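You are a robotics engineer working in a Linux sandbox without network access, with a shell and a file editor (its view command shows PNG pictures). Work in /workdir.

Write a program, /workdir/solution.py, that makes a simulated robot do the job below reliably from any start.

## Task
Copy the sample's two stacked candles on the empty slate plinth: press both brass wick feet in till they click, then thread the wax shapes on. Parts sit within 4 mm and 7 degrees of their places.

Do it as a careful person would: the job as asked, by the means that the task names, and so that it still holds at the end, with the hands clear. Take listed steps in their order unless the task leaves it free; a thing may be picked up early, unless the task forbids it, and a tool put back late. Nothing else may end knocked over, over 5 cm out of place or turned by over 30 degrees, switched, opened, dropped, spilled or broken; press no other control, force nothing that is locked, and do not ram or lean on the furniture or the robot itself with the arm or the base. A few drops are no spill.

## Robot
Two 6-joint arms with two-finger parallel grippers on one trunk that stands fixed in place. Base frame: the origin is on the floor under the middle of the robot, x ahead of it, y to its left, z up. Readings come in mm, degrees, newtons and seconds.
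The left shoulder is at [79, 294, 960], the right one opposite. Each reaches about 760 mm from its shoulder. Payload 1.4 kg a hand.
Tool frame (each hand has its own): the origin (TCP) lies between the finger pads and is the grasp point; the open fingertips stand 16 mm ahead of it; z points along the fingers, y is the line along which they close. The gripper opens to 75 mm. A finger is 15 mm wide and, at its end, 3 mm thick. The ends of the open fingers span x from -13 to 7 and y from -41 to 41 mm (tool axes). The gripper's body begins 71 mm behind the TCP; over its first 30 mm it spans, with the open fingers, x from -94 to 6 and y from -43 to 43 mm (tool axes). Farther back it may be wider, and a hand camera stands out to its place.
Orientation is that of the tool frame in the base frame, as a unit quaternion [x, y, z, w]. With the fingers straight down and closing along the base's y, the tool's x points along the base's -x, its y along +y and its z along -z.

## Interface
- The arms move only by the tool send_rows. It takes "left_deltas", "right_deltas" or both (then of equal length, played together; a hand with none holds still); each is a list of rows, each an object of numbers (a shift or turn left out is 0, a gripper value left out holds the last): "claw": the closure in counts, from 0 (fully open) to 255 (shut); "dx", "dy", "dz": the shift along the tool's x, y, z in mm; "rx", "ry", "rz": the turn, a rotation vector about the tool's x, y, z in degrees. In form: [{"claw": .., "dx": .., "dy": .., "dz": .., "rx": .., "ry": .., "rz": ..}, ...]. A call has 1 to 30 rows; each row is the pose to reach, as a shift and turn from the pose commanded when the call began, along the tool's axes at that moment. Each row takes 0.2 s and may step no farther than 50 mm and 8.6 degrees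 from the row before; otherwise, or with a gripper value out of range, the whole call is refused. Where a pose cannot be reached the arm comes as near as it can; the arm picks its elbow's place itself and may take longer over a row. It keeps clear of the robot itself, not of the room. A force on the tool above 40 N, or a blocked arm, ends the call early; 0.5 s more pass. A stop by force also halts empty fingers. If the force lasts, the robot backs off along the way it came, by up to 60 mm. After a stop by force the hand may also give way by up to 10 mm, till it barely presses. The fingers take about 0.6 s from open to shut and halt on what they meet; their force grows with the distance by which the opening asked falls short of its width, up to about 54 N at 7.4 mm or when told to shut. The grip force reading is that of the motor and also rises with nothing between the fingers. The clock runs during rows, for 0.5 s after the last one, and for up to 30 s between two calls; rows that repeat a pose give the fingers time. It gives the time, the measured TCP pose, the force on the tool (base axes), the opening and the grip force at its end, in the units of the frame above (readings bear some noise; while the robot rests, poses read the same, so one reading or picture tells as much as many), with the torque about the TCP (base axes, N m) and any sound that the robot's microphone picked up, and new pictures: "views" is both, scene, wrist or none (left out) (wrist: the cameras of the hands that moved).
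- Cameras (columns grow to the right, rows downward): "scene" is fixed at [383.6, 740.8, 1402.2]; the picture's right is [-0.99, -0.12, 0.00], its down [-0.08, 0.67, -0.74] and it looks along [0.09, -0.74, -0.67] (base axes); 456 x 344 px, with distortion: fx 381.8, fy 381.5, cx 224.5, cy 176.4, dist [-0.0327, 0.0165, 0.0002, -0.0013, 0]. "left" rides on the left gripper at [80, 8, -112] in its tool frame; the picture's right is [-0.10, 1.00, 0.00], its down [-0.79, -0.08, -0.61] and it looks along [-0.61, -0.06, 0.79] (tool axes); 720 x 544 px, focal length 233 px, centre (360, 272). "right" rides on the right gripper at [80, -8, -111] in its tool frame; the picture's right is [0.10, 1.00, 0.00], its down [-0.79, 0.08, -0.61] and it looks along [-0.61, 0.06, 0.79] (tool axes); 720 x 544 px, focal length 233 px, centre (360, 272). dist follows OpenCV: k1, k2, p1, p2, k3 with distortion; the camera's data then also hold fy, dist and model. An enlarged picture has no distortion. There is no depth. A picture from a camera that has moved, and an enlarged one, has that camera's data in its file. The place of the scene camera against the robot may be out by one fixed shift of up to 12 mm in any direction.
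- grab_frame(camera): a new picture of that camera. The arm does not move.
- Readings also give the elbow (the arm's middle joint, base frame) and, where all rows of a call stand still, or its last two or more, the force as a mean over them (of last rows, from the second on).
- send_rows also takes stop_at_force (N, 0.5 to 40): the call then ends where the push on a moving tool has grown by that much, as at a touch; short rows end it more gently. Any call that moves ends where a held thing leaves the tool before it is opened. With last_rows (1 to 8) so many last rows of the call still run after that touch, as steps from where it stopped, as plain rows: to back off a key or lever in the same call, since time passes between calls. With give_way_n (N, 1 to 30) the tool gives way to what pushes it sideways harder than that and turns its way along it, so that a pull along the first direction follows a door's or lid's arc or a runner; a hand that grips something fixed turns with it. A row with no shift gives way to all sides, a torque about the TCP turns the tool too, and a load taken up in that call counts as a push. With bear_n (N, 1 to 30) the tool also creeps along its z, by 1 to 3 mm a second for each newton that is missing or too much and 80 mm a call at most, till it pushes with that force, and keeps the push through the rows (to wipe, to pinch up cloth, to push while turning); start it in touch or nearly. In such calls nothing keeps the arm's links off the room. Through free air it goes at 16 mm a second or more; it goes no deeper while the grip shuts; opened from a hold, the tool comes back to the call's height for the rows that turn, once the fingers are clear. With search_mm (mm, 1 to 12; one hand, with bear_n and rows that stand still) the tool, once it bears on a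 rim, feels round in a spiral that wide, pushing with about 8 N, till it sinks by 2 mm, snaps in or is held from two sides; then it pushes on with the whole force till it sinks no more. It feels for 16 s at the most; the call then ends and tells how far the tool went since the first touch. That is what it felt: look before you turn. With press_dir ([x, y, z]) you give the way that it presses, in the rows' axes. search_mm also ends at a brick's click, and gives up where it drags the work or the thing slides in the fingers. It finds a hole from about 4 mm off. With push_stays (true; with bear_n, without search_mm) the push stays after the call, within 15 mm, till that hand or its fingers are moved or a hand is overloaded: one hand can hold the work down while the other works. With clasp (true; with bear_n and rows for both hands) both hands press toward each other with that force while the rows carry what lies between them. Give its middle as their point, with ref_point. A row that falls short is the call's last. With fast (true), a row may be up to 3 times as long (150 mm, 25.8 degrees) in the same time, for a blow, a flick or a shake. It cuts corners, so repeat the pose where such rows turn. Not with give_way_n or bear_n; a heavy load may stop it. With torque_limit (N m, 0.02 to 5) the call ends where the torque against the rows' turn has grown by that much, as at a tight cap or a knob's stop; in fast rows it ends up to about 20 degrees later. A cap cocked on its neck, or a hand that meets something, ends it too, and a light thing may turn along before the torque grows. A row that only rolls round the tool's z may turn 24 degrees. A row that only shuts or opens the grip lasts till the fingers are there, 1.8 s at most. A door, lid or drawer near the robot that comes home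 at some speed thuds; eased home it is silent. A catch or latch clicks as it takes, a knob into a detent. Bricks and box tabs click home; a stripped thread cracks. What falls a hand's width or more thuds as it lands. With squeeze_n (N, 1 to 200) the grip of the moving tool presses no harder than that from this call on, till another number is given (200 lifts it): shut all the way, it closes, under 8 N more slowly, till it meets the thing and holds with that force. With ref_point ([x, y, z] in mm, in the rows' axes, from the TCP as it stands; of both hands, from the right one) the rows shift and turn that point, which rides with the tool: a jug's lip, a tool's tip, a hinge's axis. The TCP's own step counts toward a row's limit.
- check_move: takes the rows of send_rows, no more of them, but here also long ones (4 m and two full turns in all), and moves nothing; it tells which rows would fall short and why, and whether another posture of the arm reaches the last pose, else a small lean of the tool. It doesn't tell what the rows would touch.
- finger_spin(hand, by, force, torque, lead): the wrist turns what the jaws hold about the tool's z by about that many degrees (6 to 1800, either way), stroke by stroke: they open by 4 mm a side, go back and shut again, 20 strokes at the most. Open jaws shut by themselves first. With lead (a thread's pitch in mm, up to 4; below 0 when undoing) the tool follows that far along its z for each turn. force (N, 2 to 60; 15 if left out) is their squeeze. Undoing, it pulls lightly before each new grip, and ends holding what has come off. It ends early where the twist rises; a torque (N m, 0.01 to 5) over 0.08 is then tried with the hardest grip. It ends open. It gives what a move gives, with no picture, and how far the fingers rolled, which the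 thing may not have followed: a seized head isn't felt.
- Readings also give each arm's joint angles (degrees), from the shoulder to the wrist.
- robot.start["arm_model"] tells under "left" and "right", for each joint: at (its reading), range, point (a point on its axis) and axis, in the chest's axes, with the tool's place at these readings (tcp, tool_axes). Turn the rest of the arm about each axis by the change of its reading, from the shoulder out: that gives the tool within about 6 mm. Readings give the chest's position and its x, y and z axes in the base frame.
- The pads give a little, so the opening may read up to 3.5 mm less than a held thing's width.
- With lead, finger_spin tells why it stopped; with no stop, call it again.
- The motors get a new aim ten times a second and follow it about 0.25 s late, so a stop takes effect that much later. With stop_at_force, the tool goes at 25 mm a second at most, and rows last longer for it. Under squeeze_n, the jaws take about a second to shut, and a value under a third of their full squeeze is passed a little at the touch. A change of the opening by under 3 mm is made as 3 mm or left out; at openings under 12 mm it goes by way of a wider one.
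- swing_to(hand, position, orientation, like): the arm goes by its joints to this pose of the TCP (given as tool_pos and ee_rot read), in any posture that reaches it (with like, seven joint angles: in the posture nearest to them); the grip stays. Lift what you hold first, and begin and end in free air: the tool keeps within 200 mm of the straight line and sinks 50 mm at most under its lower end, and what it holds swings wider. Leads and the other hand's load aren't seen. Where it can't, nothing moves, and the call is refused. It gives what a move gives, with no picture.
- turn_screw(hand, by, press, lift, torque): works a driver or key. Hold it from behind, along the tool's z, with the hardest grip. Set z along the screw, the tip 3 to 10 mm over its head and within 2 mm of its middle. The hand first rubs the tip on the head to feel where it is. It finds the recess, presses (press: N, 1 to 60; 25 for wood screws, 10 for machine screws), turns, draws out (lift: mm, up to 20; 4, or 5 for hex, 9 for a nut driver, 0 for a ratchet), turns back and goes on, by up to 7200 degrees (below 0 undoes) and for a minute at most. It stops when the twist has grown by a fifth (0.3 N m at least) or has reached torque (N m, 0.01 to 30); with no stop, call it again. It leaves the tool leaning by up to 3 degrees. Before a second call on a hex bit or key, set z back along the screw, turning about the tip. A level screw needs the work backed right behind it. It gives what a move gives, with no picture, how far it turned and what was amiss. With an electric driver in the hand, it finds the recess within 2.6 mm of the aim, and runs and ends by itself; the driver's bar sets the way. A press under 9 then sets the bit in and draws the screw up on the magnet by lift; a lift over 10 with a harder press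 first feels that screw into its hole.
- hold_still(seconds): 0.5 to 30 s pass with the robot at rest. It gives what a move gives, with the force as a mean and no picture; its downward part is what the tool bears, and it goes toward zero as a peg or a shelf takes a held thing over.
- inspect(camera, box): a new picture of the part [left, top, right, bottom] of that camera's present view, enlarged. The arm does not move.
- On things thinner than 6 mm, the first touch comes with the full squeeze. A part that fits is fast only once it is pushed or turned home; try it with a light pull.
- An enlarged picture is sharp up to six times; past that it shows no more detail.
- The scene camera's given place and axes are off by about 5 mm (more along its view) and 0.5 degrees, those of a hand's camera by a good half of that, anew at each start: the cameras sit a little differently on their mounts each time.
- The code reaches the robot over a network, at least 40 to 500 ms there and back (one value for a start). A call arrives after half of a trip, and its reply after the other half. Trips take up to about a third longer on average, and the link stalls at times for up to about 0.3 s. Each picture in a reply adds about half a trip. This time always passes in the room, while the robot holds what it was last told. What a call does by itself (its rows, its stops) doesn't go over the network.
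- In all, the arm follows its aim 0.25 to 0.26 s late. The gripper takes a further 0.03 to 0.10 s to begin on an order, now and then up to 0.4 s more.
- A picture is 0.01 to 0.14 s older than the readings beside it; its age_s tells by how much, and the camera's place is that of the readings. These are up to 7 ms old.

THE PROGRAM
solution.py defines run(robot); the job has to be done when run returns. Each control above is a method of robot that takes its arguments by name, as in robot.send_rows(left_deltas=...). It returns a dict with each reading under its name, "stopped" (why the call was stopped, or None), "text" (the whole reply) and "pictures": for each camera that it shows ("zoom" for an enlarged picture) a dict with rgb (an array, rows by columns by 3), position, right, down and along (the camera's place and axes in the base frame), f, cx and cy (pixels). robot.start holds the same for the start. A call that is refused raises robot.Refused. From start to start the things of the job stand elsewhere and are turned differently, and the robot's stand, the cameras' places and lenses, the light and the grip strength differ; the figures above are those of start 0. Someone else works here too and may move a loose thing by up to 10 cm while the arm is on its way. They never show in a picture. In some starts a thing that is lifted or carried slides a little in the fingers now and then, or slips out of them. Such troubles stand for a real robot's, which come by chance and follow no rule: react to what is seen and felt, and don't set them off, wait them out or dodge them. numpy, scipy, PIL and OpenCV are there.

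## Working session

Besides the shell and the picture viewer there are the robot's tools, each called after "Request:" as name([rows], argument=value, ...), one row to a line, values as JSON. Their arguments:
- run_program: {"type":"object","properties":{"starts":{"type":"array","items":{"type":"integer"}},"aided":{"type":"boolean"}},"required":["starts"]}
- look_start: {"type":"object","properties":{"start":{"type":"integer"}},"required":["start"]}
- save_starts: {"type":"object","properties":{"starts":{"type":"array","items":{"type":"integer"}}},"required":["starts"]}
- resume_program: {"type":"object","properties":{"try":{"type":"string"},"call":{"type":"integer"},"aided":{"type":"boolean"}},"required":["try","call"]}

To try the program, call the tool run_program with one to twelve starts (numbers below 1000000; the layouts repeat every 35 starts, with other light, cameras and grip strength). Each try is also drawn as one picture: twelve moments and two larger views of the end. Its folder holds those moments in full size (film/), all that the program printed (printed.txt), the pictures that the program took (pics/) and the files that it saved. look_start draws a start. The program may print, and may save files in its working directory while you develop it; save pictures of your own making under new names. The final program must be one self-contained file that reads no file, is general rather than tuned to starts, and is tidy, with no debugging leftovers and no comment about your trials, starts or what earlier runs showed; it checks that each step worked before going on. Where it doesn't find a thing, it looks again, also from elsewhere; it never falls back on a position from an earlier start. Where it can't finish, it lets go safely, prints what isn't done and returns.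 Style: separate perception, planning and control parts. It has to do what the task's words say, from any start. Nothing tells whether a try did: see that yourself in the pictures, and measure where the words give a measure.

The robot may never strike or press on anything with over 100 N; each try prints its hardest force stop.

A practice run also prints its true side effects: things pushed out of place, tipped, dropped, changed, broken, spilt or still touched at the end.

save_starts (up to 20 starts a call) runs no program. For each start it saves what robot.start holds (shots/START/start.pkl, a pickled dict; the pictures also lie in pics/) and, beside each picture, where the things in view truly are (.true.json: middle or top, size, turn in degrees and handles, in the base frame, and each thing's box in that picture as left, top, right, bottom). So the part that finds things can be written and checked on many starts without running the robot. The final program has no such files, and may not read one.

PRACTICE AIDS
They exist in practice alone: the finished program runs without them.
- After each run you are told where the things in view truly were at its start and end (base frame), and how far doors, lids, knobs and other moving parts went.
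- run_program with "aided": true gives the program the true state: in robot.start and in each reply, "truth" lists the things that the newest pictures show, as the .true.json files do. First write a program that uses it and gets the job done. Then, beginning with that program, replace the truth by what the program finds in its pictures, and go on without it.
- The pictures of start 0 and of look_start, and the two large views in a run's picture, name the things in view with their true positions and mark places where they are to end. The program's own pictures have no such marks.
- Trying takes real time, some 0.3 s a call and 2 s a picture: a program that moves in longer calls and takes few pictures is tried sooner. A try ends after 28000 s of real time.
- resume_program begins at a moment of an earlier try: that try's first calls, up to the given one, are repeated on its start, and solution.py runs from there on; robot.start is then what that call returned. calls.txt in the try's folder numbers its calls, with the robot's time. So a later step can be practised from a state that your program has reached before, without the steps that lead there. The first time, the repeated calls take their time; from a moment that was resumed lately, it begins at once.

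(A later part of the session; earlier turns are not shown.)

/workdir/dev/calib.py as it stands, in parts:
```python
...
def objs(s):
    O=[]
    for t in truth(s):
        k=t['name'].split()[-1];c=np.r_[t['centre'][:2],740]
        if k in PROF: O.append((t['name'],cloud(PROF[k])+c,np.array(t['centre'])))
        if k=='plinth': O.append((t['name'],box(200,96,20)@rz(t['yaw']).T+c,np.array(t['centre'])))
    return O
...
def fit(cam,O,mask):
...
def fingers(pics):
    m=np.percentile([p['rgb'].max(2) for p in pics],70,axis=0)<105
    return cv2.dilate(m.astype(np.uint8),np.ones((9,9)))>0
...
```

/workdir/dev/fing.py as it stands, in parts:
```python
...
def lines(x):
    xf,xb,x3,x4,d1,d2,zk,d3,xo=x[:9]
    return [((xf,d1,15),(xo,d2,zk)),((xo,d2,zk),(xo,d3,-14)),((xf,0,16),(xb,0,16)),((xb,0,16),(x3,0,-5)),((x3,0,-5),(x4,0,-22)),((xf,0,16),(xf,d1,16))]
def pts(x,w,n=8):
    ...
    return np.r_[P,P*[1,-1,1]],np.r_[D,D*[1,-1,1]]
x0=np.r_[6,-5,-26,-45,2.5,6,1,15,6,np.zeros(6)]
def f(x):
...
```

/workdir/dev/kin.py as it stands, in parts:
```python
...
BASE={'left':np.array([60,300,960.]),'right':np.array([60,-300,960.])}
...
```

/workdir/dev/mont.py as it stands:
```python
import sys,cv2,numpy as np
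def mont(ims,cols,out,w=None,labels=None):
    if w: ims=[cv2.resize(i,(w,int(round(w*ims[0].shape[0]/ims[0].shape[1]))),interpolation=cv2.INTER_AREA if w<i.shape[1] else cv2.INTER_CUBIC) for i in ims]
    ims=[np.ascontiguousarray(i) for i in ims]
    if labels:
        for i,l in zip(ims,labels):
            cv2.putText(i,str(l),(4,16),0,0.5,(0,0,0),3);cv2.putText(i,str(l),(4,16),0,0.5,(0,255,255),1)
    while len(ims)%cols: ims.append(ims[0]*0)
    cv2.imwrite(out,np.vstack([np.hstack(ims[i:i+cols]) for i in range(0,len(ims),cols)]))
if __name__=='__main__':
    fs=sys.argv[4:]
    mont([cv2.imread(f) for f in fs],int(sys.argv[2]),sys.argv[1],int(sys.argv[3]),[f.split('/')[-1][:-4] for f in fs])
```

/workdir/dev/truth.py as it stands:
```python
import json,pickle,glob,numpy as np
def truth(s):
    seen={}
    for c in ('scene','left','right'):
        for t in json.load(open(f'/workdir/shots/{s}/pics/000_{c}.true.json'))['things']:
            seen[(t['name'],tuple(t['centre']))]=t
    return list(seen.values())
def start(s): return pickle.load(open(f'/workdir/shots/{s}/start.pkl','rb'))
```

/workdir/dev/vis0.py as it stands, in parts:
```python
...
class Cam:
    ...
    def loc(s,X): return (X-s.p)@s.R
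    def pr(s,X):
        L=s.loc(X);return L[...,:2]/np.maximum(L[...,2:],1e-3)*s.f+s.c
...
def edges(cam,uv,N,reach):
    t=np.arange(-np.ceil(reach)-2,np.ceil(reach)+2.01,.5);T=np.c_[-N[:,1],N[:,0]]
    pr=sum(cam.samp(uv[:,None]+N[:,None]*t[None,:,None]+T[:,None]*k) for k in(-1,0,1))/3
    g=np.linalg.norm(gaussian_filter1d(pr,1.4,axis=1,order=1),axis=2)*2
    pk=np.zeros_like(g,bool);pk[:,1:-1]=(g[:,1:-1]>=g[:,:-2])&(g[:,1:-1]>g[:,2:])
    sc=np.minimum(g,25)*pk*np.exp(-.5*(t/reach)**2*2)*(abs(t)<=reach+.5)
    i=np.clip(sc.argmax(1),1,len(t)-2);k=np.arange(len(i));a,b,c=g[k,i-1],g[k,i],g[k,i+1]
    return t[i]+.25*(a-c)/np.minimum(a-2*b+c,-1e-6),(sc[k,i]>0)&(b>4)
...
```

```bash
cd /workdir/dev && python3 - <<'E'
s=open('fing.py').read()
s=s.replace("""    return [((xf,d1,15),(xo,d2,zk)),((xo,d2,zk),(xo,d3,-14)),((xf,0,16),(xb,0,16)),((xb,0,16),(x3,0,-5)),((x3,0,-5),(x4,0,-22)),((xf,0,16),(xf,d1,16))]""",
"""    g,g2=x[15:17]
    return [((xf,d1,15),(xo,d2,zk)),((xo,d2,zk),(xo,d3,-20)),((xf,g,16),(xb,g,16)),((xb,g,16),(x3,g2,-8)),((xf,g,16),(xf,d1,16))]""").replace("x0=np.r_[6,-5,-26,-45,2.5,6,1,15,6,np.zeros(6)]","x0=np.r_[6,-5,-26,-45,2.5,6,-8,12,6,np.zeros(8)]")
open('fing.py','w').write(s)
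E
python3 fing.py
```

```text
[  5.99  -5.74 -26.78 -45.     3.12   7.2  -10.17  10.93   6.29  -1.97  -1.56  -0.97  -0.11   0.01  -0.46  -0.1    0.28] 0.5711256223640172 1.333828090421351
left [-0.01 -0.51  3.2 ] [2.08 1.77 2.45] [4.  3.  2.2 4.2 2.  6.1 1.1 1.8 3.8 4.2 3.4 4.5 2.2 3.4 4.1 2.6 1.9 4.8 4.2 3.3 1.9 1.2 4.2 3.  3.7 4.  2.3 2.1 7.3 5.8 2.2 3.9 4.2 2.9 4. ] [[-1.59 -1.18  6.78]
 [ 2.62  1.68  4.82]
 [-2.08 -1.55 -0.25]]
right [0.06 0.14 2.41] [2.6  1.8  3.18] [5.  3.4 2.7 4.2 1.9 4.3 5.4 4.6 7.2 5.7 5.6 3.1 5.  2.6 5.1 6.  1.2 3.4 1.4 5.6 7.3 3.9 1.6 3.9 2.9 2.4 4.4 2.1 4.1 6.3 3.1 7.9 2.1 2.7 6.5] [[-3.79 -2.97  3.09]
 [-0.53 -4.59  7.78]
 [-0.13  0.07  0.32]]
```

```bash
cd /workdir/dev && cat > col.py <<'E'
from calib import *
from truth import start
import collections
np.set_printoptions(precision=2,suppress=True,linewidth=200)
S=collections.defaultdict(list);woods=[]
masks={k:cv2.dilate((np.percentile([start(s)['pictures'][k]['rgb'].max(2) for s in range(35)],70,axis=0)<105).astype(np.uint8),np.ones((21,21)))>0 for k in BASE}
items=[]
for s in range(35):
    for side in BASE:
        c=Cam(start(s)['pictures'][side])
        try: r=fit(c,objs(s),masks[side])
        except Exception: continue
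        if r and r[1]<.35 and r[2]>200: items.append((s,c,masks[side]));del c.im
for s in (0,8,32):
    D=pickle.load(open(f'ba{s}.pkl','rb'));m={k:fingers([{'rgb':d['cam'].rgb} for d in D if d['side']==k]) for k in BASE}
    items+=[(s,d['cam'],m[d['side']]) for d in D[::3]]
rng=np.random.default_rng(0)
for s,c,mask in items:
    im=cv2.GaussianBlur(c.rgb.astype(np.float32),(0,0),.8);h=cv2.cvtColor(im/255,cv2.COLOR_RGB2HSV)
    M={};allm=np.zeros(mask.shape,int)
    for j,o in enumerate(objs(s)):
        if c.loc(o[1])[:,2].min()<20: continue
        m=np.zeros(mask.shape,np.uint8);cv2.fillConvexPoly(m,cv2.convexHull(np.round(c.pr(o[1])).astype(np.int32)),1);allm+=cv2.dilate(m,np.ones((5,5)));M[j,o[0]]=cv2.erode(m,np.ones((5,5)))>0
    wm=(h[...,0]>18)&(h[...,0]<55)&(h[...,1]>.2)&(h[...,1]<.6)&(h[...,2]>.35)
    wood=np.median(im[wm],0);woods.append(wood)
    n=cv2.cvtColor(im/wood*np.float32([.75,.62,.45]),cv2.COLOR_RGB2HSV)
    near=cv2.dilate((allm>0).astype(np.uint8),np.ones((15,15)))>0
    M[99,'wood']=near&(allm==0)
    for (j,k),m in M.items():
        v=n[m&~mask&(allm<2)]
        if len(v)>30: S[k].append(v[rng.integers(len(v),size=100)])
print(len(items),np.percentile(woods,[0,50,100],axis=0),np.percentile(np.array(woods)/np.array(woods)[:,1:2],[0,50,100],axis=0))
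for k,v in S.items():
    v=np.concatenate(v)
    if 'red' in k or 'pink' in k: v[:,0]=(v[:,0]+180)%360-180
    print(f'{k:22s}',*[np.percentile(v[:,i],[2,10,50,90,98]) for i in range(3)])
E
python3 col.py
```

```text
115 [[115.19  99.42  77.42]
 [169.06 142.19 109.62]
 [232.11 192.24 146.09]] [[1.1  1.   0.7 ]
 [1.19 1.   0.77]
 [1.27 1.   0.8 ]]
empty slate plinth     [ 14.97 209.13 227.61 255.58 331.58] [0.01 0.03 0.05 0.08 0.22] [0.17 0.24 0.32 0.39 0.48]
red wax disc           [-1.96  2.18  3.49  5.58  8.52] [0.41 0.6  0.68 0.71 0.75] [0.38 0.48 0.64 0.7  0.75]
cream wax rosette      [33.37 34.92 38.69 40.91 46.95] [0.1  0.16 0.2  0.31 0.34] [0.43 0.51 0.9  1.   1.09]
green wax saucer       [ 94.24 103.76 110.76 115.83 120.71] [0.17 0.3  0.36 0.39 0.41] [0.31 0.39 0.46 0.53 0.64]
yellow wax disc        [37.56 38.91 42.33 43.47 44.01] [0.36 0.59 0.7  0.79 0.82] [0.44 0.51 0.89 1.   1.07]
pink wax rosette       [-13.15 -10.36  -6.55  -3.56   0.7 ] [0.26 0.28 0.31 0.33 0.38] [0.47 0.63 0.85 0.91 0.94]
teal wax disc          [153.95 165.42 176.06 178.65 179.86] [0.19 0.37 0.47 0.52 0.53] [0.25 0.3  0.55 0.63 0.71]
orange wax ball        [20.26 21.33 22.65 23.47 23.93] [0.6  0.67 0.75 0.79 0.81] [0.46 0.61 0.8  0.91 0.96]
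cream wax saucer       [34.26 36.38 38.37 40.94 50.5 ] [0.11 0.16 0.22 0.26 0.33] [0.52 0.69 0.88 1.01 1.08]
red wax ball           [0.21 1.81 3.57 6.13 9.23] [0.47 0.58 0.68 0.73 0.75] [0.36 0.48 0.62 0.72 0.77]
wood                   [29.9  31.18 33.19 34.56 35.37] [0.27 0.34 0.4  0.45 0.47] [0.47 0.57 0.69 0.8  0.88]
blue wax cone          [216.16 216.96 218.15 220.2  223.13] [0.27 0.36 0.43 0.49 0.53] [0.26 0.34 0.48 0.66 0.73]
footed wick            [32.68 33.89 37.17 39.33 44.48] [0.32 0.49 0.65 0.77 0.83] [0.41 0.47 0.59 0.73 1.07]
purple wax rosette     [275.12 277.37 281.19 290.51 308.87] [0.28 0.34 0.39 0.41 0.42] [0.26 0.35 0.51 0.57 0.61]
```

```bash
mkdir -p /workdir/src && cd /workdir/src && cat > a_head.py <<'E'
"""Copy the sample's two stacked candles onto the empty slate plinth.

The hand cameras find the parts by colour and outline. One Kalman filter keeps the
map of the table together with the errors of both arms, so that poses can be
planned and reached as they truly are. Lengths are in mm, angles in degrees.

Sections: geometry, the robot, the parts, perception, planning, control, the job.
"""

import math
from dataclasses import dataclass, field
from functools import cached_property
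from itertools import product

import cv2
import numpy as np
from scipy.linalg import solve_triangular
from scipy.ndimage import gaussian_filter1d, maximum_filter1d
from scipy.spatial.transform import Rotation


class Setback(Exception):
    """A step did not work, but may be tried again."""


class Unfinished(Exception):
    """The job cannot be finished."""


# ======================================================================================
# Geometry: poses are 4 x 4 matrices
# ======================================================================================

X, Y, Z = 0, 1, 2
UP = np.array([0.0, 0.0, 1.0])


def shift(x=0.0, y=0.0, z=0.0):
    pose = np.eye(4)
    pose[:3, 3] = x, y, z
    return pose


def turn(axis, angle):
    cos, sin = math.cos(math.radians(angle)), math.sin(math.radians(angle))
    i, j = (axis + 1) % 3, (axis + 2) % 3
    pose = np.eye(4)
    pose[i, i], pose[i, j], pose[j, i], pose[j, j] = cos, -sin, sin, cos
    return pose


def invert(pose):
    inverse = np.eye(4)
    inverse[:3, :3] = pose[:3, :3].T
    inverse[:3, 3] = -pose[:3, 3] @ pose[:3, :3]
    return inverse


def apply(pose, points):
    return np.asarray(points) @ pose[:3, :3].T + pose[:3, 3]


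def nudged(pose, step):
    """The pose shifted by step[:3] and turned about its origin by step[3:]."""
    moved = shift(*(pose[:3, 3] + step[:3]))
    moved[:3, :3] = cv2.Rodrigues(np.radians(step[3:]))[0] @ pose[:3, :3]
    return moved


def step_between(start, goal):
    """The step that nudges start onto goal."""
    rotation = Rotation.from_matrix(goal[:3, :3] @ start[:3, :3].T)
    return np.r_[goal[:3, 3] - start[:3, 3], rotation.as_rotvec(degrees=True)]


def norm(vectors):
    return np.linalg.norm(vectors, axis=-1)


def unit(vectors):
    return vectors / np.maximum(norm(vectors), 1e-9)[..., None]


def lean_of(pose):
    """The angle between the pose's z axis and the vertical."""
    return math.degrees(math.acos(np.clip(pose[Z, Z], -1, 1)))


def lattice(*axes):
    return np.array(list(product(*axes)), float)


E
cat > b_robot.py <<'E'
# ======================================================================================
# The robot
# ======================================================================================

SIDES = {"left": 1, "right": -1}
SHOULDER = {side: shift(60, 300 * sign, 960) for side, sign in SIDES.items()}
SHOULDER_OFFSET, UPPER_ARM, FOREARM, WRIST_LINK = 20.0, 264.0, 252.25, 74.0
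FOREARM_BEND = 13.76
WRIST_TO_TCP = shift(44.0, 0.0, 166.3)
JOINT_AXES = (Z, Y, Y, Y, X, Z)
JOINT_RANGE = np.array([[-140, 140], [-88, 118], [14, 175], [-88, 88], [-88, 88], [-118, 118]])
LINK_WEIGHTS = np.array([0.0, 11.8, 9.3, 3.9, 0.0, 7.8])  # N, lumped at each link's end
HAND_CENTRE = np.array([-44.0, 0.0, -100.0])
FULL_OPENING = 75.0

# Straight edges of a fingertip in tool axes, y counted from its pad.
FINGERTIP_EDGES = np.array([
    [(6.0, 3.1, 12.2), (6.3, 7.2, -13.0)],
    [(6.0, -0.1, 13.2), (6.0, 3.1, 13.2)],
    [(6.0, -0.1, 13.2), (-5.7, -0.1, 13.2)],
    [(-5.7, -0.1, 13.2), (-26.8, 0.3, -10.8)],
])


def joint_frames(joints):
    """The frames of the six joints and of the TCP, seen from the shoulder."""
    links = (
        np.eye(4),
        shift(x=SHOULDER_OFFSET),
        shift(z=UPPER_ARM) @ turn(Y, -FOREARM_BEND),
        shift(z=FOREARM) @ turn(Y, FOREARM_BEND),
        shift(z=WRIST_LINK),
        np.eye(4),
    )
    frames = [np.eye(4)]
    for link, axis, angle in zip(links, JOINT_AXES, joints):
        frames.append(frames[-1] @ link @ turn(axis, angle))
    return np.array(frames[1:] + [frames[-1] @ WRIST_TO_TCP])


def joints_for(pose):
    """Elbow-up joint angles for a TCP pose seen from the shoulder.

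    Beyond the arm's reach the elbow comes out straight, at the end of its range.
    """
    x, y, z = pose[:3, 3] - pose[:3, :3] @ WRIST_TO_TCP[:3, 3]
    heading = math.atan2(y, x)
    hand = turn(Z, -math.degrees(heading)) @ pose
    pitch = math.atan2(hand[X, Z], hand[Z, Z]) % math.tau
    out = math.hypot(x, y) - SHOULDER_OFFSET - WRIST_LINK * math.sin(pitch)
    up = z - WRIST_LINK * math.cos(pitch)
    cosine = (out**2 + up**2 - UPPER_ARM**2 - FOREARM**2) / (2 * UPPER_ARM * FOREARM)
    bend = math.acos(max(-1.0, min(1.0, cosine)))
    shoulder = math.atan2(out, up) - math.atan2(
        FOREARM * math.sin(bend), UPPER_ARM + FOREARM * math.cos(bend))
    elbow = bend + math.radians(FOREARM_BEND)
    yaw = -math.asin(max(-1.0, min(1.0, hand[Y, Z])))
    roll = math.atan2(hand[Y, X], hand[Y, Y])
    return np.degrees([heading, shoulder, elbow, pitch - shoulder - elbow, yaw, roll])


def joint_axes(frames):
    return frames[np.arange(6), :3, JOINT_AXES]


def gravity_torques(joints):
    """What the arm's own weight puts on each joint, in N m."""
    frames = joint_frames(joints)
    ends = np.vstack([frames[1:6, :3, 3], apply(frames[6], HAND_CENTRE)])
    levers = np.array([LINK_WEIGHTS[i:] @ (ends[i:] - frames[i, :3, 3]) for i in range(6)])
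    return (np.cross(levers, -UP) * joint_axes(frames)).sum(axis=1) / 1000


def hand_pose(position, heading, lean):
    """A TCP pose with level jaws, the fingers leaning from straight down towards heading."""
    return shift(*position) @ turn(Z, heading) @ turn(Y, 180 - lean)


# ======================================================================================
# The parts
# ======================================================================================

TABLE = 740.0
PLINTH_SIZE = np.array([200.0, 96.0, 20.0])
SOCKETS = (-48.0, 48.0)  # along the plinth, whose name plate faces its -y
SOCKET_FLOOR = 15.0
WICK_HEIGHT, WICK_RADIUS = 142.0, 1.5


@dataclass(frozen=True)
class Shape:
    """A convex solid of revolution standing on its origin."""

    name: str
    profile: tuple  # (radius, height) from the bottom up
    waist: float  # the height at which it is gripped

    @cached_property
    def cloud(self):
        angles = np.linspace(0, math.tau, 64, endpoint=False)
        return np.array([(r * math.cos(a), r * math.sin(a), z)
                         for r, z in self.profile for a in angles])

    @property
    def radius(self):
        return max(r for r, _ in self.profile)

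    @property
    def height(self):
        return self.profile[-1][1]


DISC = Shape("disc", ((25.8, 0), (27, 1.2), (27, 14.8), (25.8, 16)), 8)
ROSETTE = Shape("rosette", ((22, 0), (23.2, 1.2), (23.2, 16.8), (22, 18)), 9)
SAUCER = Shape("saucer", ((10, 0), (25, 7), (25, 15), (10, 22)), 11)
BALL = Shape("ball", tuple((math.sqrt(19**2 - (z - 15)**2), z) for z in range(0, 31, 2)), 15)
CONE = Shape("cone", ((16, 0), (17, 1), (17, 9), (6, 26)), 5)
FOOT = Shape("wick foot", ((21, 0), (22, 1), (22, 13), (21, 14)), 10)
PLINTH_CLOUD = lattice((-0.5, 0.5), (-0.5, 0.5), (0, 1)) * PLINTH_SIZE

WAX_SHAPES = (
    ("red", DISC), ("yellow", DISC), ("teal", DISC),
    ("cream", ROSETTE), ("pink", ROSETTE), ("purple", ROSETTE),
    ("green", SAUCER), ("cream", SAUCER),
    ("orange", BALL), ("red", BALL), ("blue", CONE),
)

# Hue, saturation and value ranges in a picture balanced so that the table top is WOOD.
WOOD = np.array([0.75, 0.62, 0.45], np.float32)
COLOURS = {
    "red": ((-10, 13), (0.47, 1), (0.2, 2)),
    "pink": ((-25, 8), (0.18, 0.43), (0.4, 2)),
    "orange": ((15, 28), (0.54, 1), (0.3, 2)),
    "yellow": ((36, 56), (0.54, 1), (0.35, 2)),
    "brass": ((30, 56), (0.52, 1), (0.2, 2)),
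    "green": ((80, 140), (0.2, 1), (0.15, 2)),
    "teal": ((150, 195), (0.26, 1), (0.15, 2)),
    "blue": ((205, 235), (0.26, 1), (0.2, 2)),
    "purple": ((260, 312), (0.23, 1), (0.18, 2)),
    "cream": ((28, 65), (0.08, 0.28), (0.62, 2)),
    "slate": ((0, 360), (0, 0.18), (0.08, 0.55)),
    "wood": ((26, 39), (0.22, 0.51), (0.35, 1.2)),
}


@dataclass(eq=False)
class Thing:
    """A part or a plinth, and what is known of where it is."""

    name: str
    colour: str
    shape: Shape = None  # a plinth has none
    pose: np.ndarray = None  # None until it is found
    state: str = "standing"  # or "missing", "held", "mounted"

    @property
    def cloud(self):
        return self.shape.cloud if self.shape else PLINTH_CLOUD

    @property
    def position(self):
        return self.pose[:3, 3]


E
cat > c_vision.py <<'E'
# ======================================================================================
# Perception: measuring in one picture
# ======================================================================================


def wood_colour(rgb):
    """The table top's colour in a picture, or None if too little of it shows."""
    pixels = rgb[::4, ::4].astype(np.float32)
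    hue, saturation, value = cv2.split(cv2.cvtColor(pixels / 255, cv2.COLOR_RGB2HSV))
    wood = (hue > 18) & (hue < 55) & (saturation > 0.2) & (saturation < 0.6) & (value > 0.3)
    return np.median(pixels[wood], axis=0) if wood.mean() > 0.15 else None


class View:
    """A colour-balanced picture with its lens and its camera's pose."""

    def __init__(self, picture, wood, pose):
        self.image = picture["rgb"].astype(np.float32) * (WOOD / wood)
        self.focal = picture["f"]
        self.centre = np.array([picture["cx"], picture["cy"]]) - 0.5
        self.pose = pose
        self.hand = self.blank()  # the pixels that the camera's own hand covers

    @property
    def eye(self):
        return self.pose[:3, 3]

    @cached_property
    def hsv(self):
        return cv2.cvtColor(cv2.GaussianBlur(self.image, (0, 0), 0.9), cv2.COLOR_RGB2HSV)

    def blank(self):
        return np.zeros(self.image.shape[:2], np.uint8)

    def depth(self, points):
        return (points - self.eye) @ self.pose[:3, Z]

    def scale(self, point):
        """Pixels per mm at a point."""
        return self.focal / max(self.depth(point), 20.0)

    def project(self, points):
        local = (points - self.eye) @ self.pose[:3, :3]
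        return local[..., :2] / np.maximum(local[..., 2:], 1.0) * self.focal + self.centre

    def on_level(self, pixel, height):
        """Where the ray through a pixel comes down to a height, or None."""
        ray = self.pose[:3, :3] @ np.r_[(pixel - self.centre) / self.focal, 1]
        return self.eye + ray * (height - self.eye[Z]) / ray[Z] if ray[Z] < -0.1 else None

    def slopes(self, points, normals):
        """Pixels that points move along their normals, per mm that they move in space."""
        local = (points - self.eye) @ self.pose[:3, :3]
        depth = np.maximum(local[:, 2:], 1.0)
        inward = (normals * local[:, :2]).sum(axis=1, keepdims=True) / depth
        return np.hstack([normals, -inward]) * self.focal / depth @ self.pose[:3, :3].T

    def sample(self, pixels, layer=None, method=cv2.INTER_LINEAR):
        layer = self.image if layer is None else layer
        grid = np.clip(pixels, -9, 9999).astype(np.float32).reshape(len(pixels), -1, 2)
        values = cv2.remap(layer, grid, None, method, borderMode=cv2.BORDER_REPLICATE)
        return values.reshape(pixels.shape[:-1] + layer.shape[2:])

    def shows(self, pixels, covered=None):
        """Which pixels lie in the picture and are not covered."""
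        covered = self.hand if covered is None else covered
        inside = ((pixels > 3) & (pixels < np.array(covered.shape[::-1]) - 4)).all(axis=-1)
        return inside & (self.sample(pixels, covered, cv2.INTER_NEAREST) == 0)

    def coloured(self, colour, pixels=None):
        """Which of the pixels, or of the whole picture, have a named colour."""
        hsv = self.hsv if pixels is None else self.sample(pixels, self.hsv, cv2.INTER_NEAREST)
        (first, last), (dull, vivid), (dark, light) = COLOURS[colour]
        hue, saturation, value = np.moveaxis(hsv, -1, 0)
        return (((hue - first) % 360 <= last - first) & (saturation >= dull)
                & (saturation <= vivid) & (value >= dark) & (value <= light))

    def paint(self, mask, points, margin=2):
        """Add the silhouette of a convex cloud to a mask."""
        if self.depth(points).max() > 10:
            pixels = np.clip(self.project(points), -20000, 20000)
            hull = cv2.convexHull(np.round(pixels).astype(np.int32))
            cv2.fillConvexPoly(mask, hull, 1)
            if margin:
                cv2.polylines(mask, [hull], True, 1, 2 * margin)
        return mask


@dataclass
class Fit:
    """An outline fitted to a picture."""

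    pose: np.ndarray
    points: np.ndarray  # on the outline, in the thing's own frame
    pixels: np.ndarray  # the edges found for them
    normals: np.ndarray
    seen: float  # the share of the outline that is in view
    support: float  # the share of that which lies on an edge
    scatter: float  # how far the edges lie from the outline, in pixels


def silhouette(cloud, count):
    """The outline of a convex cloud, as a function of the view and the cloud's pose."""

    def outline(view, pose):
        pixels = view.project(apply(pose, cloud))
        first = cv2.convexHull(pixels.astype(np.float32), returnPoints=False)[:, 0]
        second = np.roll(first, -1)
        rays = unit(apply(pose, cloud[first]) - view.eye)
        ends = np.r_[0, np.cumsum(norm(np.roll(rays, -1, axis=0) - rays))]
        along = np.interp((np.arange(count) + 0.5) / count * ends[-1], ends, range(len(ends)))
        first, second = first[along.astype(int)], second[along.astype(int)]
        points = cloud[first] + (cloud[second] - cloud[first]) * (along % 1)[:, None]
        return points, unit(pixels[second] - pixels[first])[:, ::-1] * (1, -1)

    return outline


def wireframe(edges, count):
    """The outline made of given straight edges, with count points on each."""
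    shares = ((np.arange(count) + 0.5) / count)[:, None, None]
    points = (edges[:, 0] * (1 - shares) + edges[:, 1] * shares).reshape(-1, 3)
    ahead = points + 0.1 * np.tile(unit(edges[:, 1] - edges[:, 0]), (count, 1))

    def outline(view, pose):
        along = view.project(apply(pose, ahead)) - view.project(apply(pose, points))
        return points, unit(along)[:, ::-1] * (1, -1)

    return outline


def edge_profiles(view, pixels, normals, reach, colour):
    """Offsets along the normals, the contrast at each, and its merit as a colour's border."""
    offsets = np.arange(-math.ceil(reach) - 4, math.ceil(reach) + 4.1, 0.5)
    grid = pixels[:, None] + normals[:, None] * offsets[:, None]
    across = (normals[:, ::-1] * (1, -1))[:, None]
    values = np.mean([view.sample(grid + k * across) for k in (-1.2, 0, 1.2)], axis=0)
    change = 2 * gaussian_filter1d(values, 1.5, axis=1, order=1)
    grey = change.mean(axis=2, keepdims=True)
    contrast = np.hypot(grey[..., 0], 1.5 * norm(change - grey))
    merit = contrast**2 / (contrast**2 + 0.02**2)
    if colour:
        inside = view.coloured(colour, grid).astype(float)
        merit *= 0.6 + 0.2 * np.roll(inside, 5, axis=1) - 0.4 * np.roll(inside, -5, axis=1)
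    return offsets, contrast, merit


def nearest_edges(profiles, expected, reach):
    """For each profile, the offset of the best edge near the expected one, if there is any."""
    offsets, contrast, merit = profiles
    before, middle, after = contrast[:, :-2], contrast[:, 1:-1], contrast[:, 2:]
    distance = (offsets[1:-1] - np.reshape(expected, (-1, 1))) / reach
    peaks = (middle >= before) & (middle > after) & (middle > 0.01) & (abs(distance) < 1.3)
    score = peaks * merit[:, 1:-1] * np.exp(-distance**2)
    best = np.arange(len(score)), score.argmax(axis=1)
    curve = np.minimum(before[best] - 2 * middle[best] + after[best], -1e-9)
    return offsets[best[1] + 1] + 0.25 * (before[best] - after[best]) / curve, score[best] > 0


def best_slide(profiles, normals, visible, reach, swell):
    """The offsets by which an outline, slid and swollen as a whole, meets most edges."""
    offsets, _, merit = profiles
    steps = np.linspace(-reach, reach, 15)
    slides = lattice(steps, steps, np.linspace(-swell, swell, 5))
    moves = slides[:, :2] @ normals.T + slides[:, 2:]
    columns = np.clip(np.round(2 * (moves - offsets[0])).astype(int), 0, len(offsets) - 1)
    merit = maximum_filter1d(merit, 1 + 2 * round(reach / 7), axis=1) * visible[:, None]
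    totals = merit[np.arange(len(normals)), columns].sum(axis=1)
    return moves[np.argmax(totals * (1 - 0.05 * (norm(slides) / reach)**2))]


def fit_outline(view, outline, guess, spread, colour=None, covered=None, search=4.0):
    """Fit a pose, which may differ from guess by about spread, to the picture's edges.

    Edges are sought up to search mm from the guess. Gives None if too little shows.
    """
    if view.depth(guess[:3, 3]) < 30:
        return None
    scale = view.scale(guess[:3, 3])
    reach, tolerance = max(search * scale, 2.5), max(0.35 * scale, 0.7)
    step, pose = np.zeros(6), guess
    for width in (reach, reach / 3, 0, 0):
        points, normals = outline(view, pose)
        placed = apply(pose, points)
        pixels = view.project(placed)
        visible = view.shows(pixels, covered) & (view.depth(placed) > 20)
        if visible.sum() < 12:
            return None
        profiles = edge_profiles(view, pixels, normals, 1.3 * width + 2 * tolerance, colour)
        expected = best_slide(profiles, normals, visible, width, width / 4) if width else 0.0
        offsets, found = nearest_edges(profiles, expected, 2 * tolerance + width / 7)
        found &= visible
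        offsets = np.where(found, offsets, 0.0)
        slopes = view.slopes(placed, normals)
        jacobian = np.hstack([slopes, np.radians(np.cross(placed - pose[:3, 3], slopes))])
        stiffness, errors = 1 / np.maximum(spread, 1e-3)**2, offsets - expected
        for _ in range(4):
            weights = found * 4 / (tolerance**2 + 2 * errors**2)
            change = np.linalg.solve(jacobian.T * weights @ jacobian + np.diag(stiffness),
                                     jacobian.T * weights @ offsets - stiffness * step)
            errors = offsets - jacobian @ change
        step = step + change
        pose = nudged(guess, step)
    good = found & (abs(errors) < 1.3 * tolerance)
    scatter = np.minimum(np.where(found, abs(errors), np.inf), 2 * tolerance)[visible].mean()
    return Fit(pose, points[good], (pixels + normals * offsets[:, None])[good], normals[good],
               visible.mean(), good.sum() / visible.sum(), scatter)


def both_fingers(points, opening):
    """Points of one finger, y counted from its pad, put on each of the two fingers."""
    points = points + (0, opening / 2, 0)
    return points, points * (1, -1, 1)


def paint_hand(view, tool, opening):
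    """Mark the pixels that the camera's own gripper covers."""
    tip = np.vstack([lattice((7, -7), (-0.5, 4), (14,)), lattice((7, -30), (-0.5, 8), (-12,))])
    root = np.vstack([tip[4:], lattice((7, -90), (-0.5,), (-68,)), [(7, 34, -56), (7, 34, -70)]])
    body = lattice((7, -60), (-55, 55), (-61, -130))
    for cloud in (*both_fingers(tip, opening), *both_fingers(root, opening), body):
        view.paint(view.hand, apply(tool, cloud))


def fit_fingertips(view, tool, opening):
    """Fit the tool's position to the fingertips in its own camera's picture."""
    outline = wireframe(np.vstack(both_fingers(FINGERTIP_EDGES, opening)), 8)
    fits = [fit_outline(view, outline, shift(*(view.pose[:3, Z] * depth)) @ tool,
                        np.array([6, 6, 6, 0, 0, 0]), search=8) for depth in (-6, 0, 6)]
    return min(filter(None, fits), key=lambda fit: fit.scatter, default=None)


def colour_share(view, cloud, colour, covered):
    """The share of a cloud's uncovered silhouette that has a colour."""
    points = cloud[::max(len(cloud) // 50, 1) | 1]
    middle = cloud.mean(axis=0)
    pixels = view.project(np.vstack([middle + k * (points - middle) for k in (0.4, 0.6, 0.8)]))
    visible = view.shows(pixels, covered)
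    return (view.coloured(colour, pixels) & visible).sum() / max(visible.sum(), 1)


def colour_spots(view, colour, covered):
    """Places on the table where the picture shows a part-sized patch of a colour."""
    mask = (view.coloured(colour) & (covered == 0)).astype(np.uint8)
    mask = cv2.morphologyEx(mask, cv2.MORPH_OPEN, np.ones((3, 3)))
    mask = cv2.morphologyEx(mask, cv2.MORPH_CLOSE, np.ones((5, 5)))
    _, _, stats, centres = cv2.connectedComponentsWithStats(mask)
    for area, centre in zip(stats[1:, cv2.CC_STAT_AREA], centres[1:]):
        spot = view.on_level(centre, TABLE + 10)
        if spot is not None and area > 50 and 250 < area / view.scale(spot)**2 < 6000:
            yield spot[:2]


E
```

```text
(no output)
```

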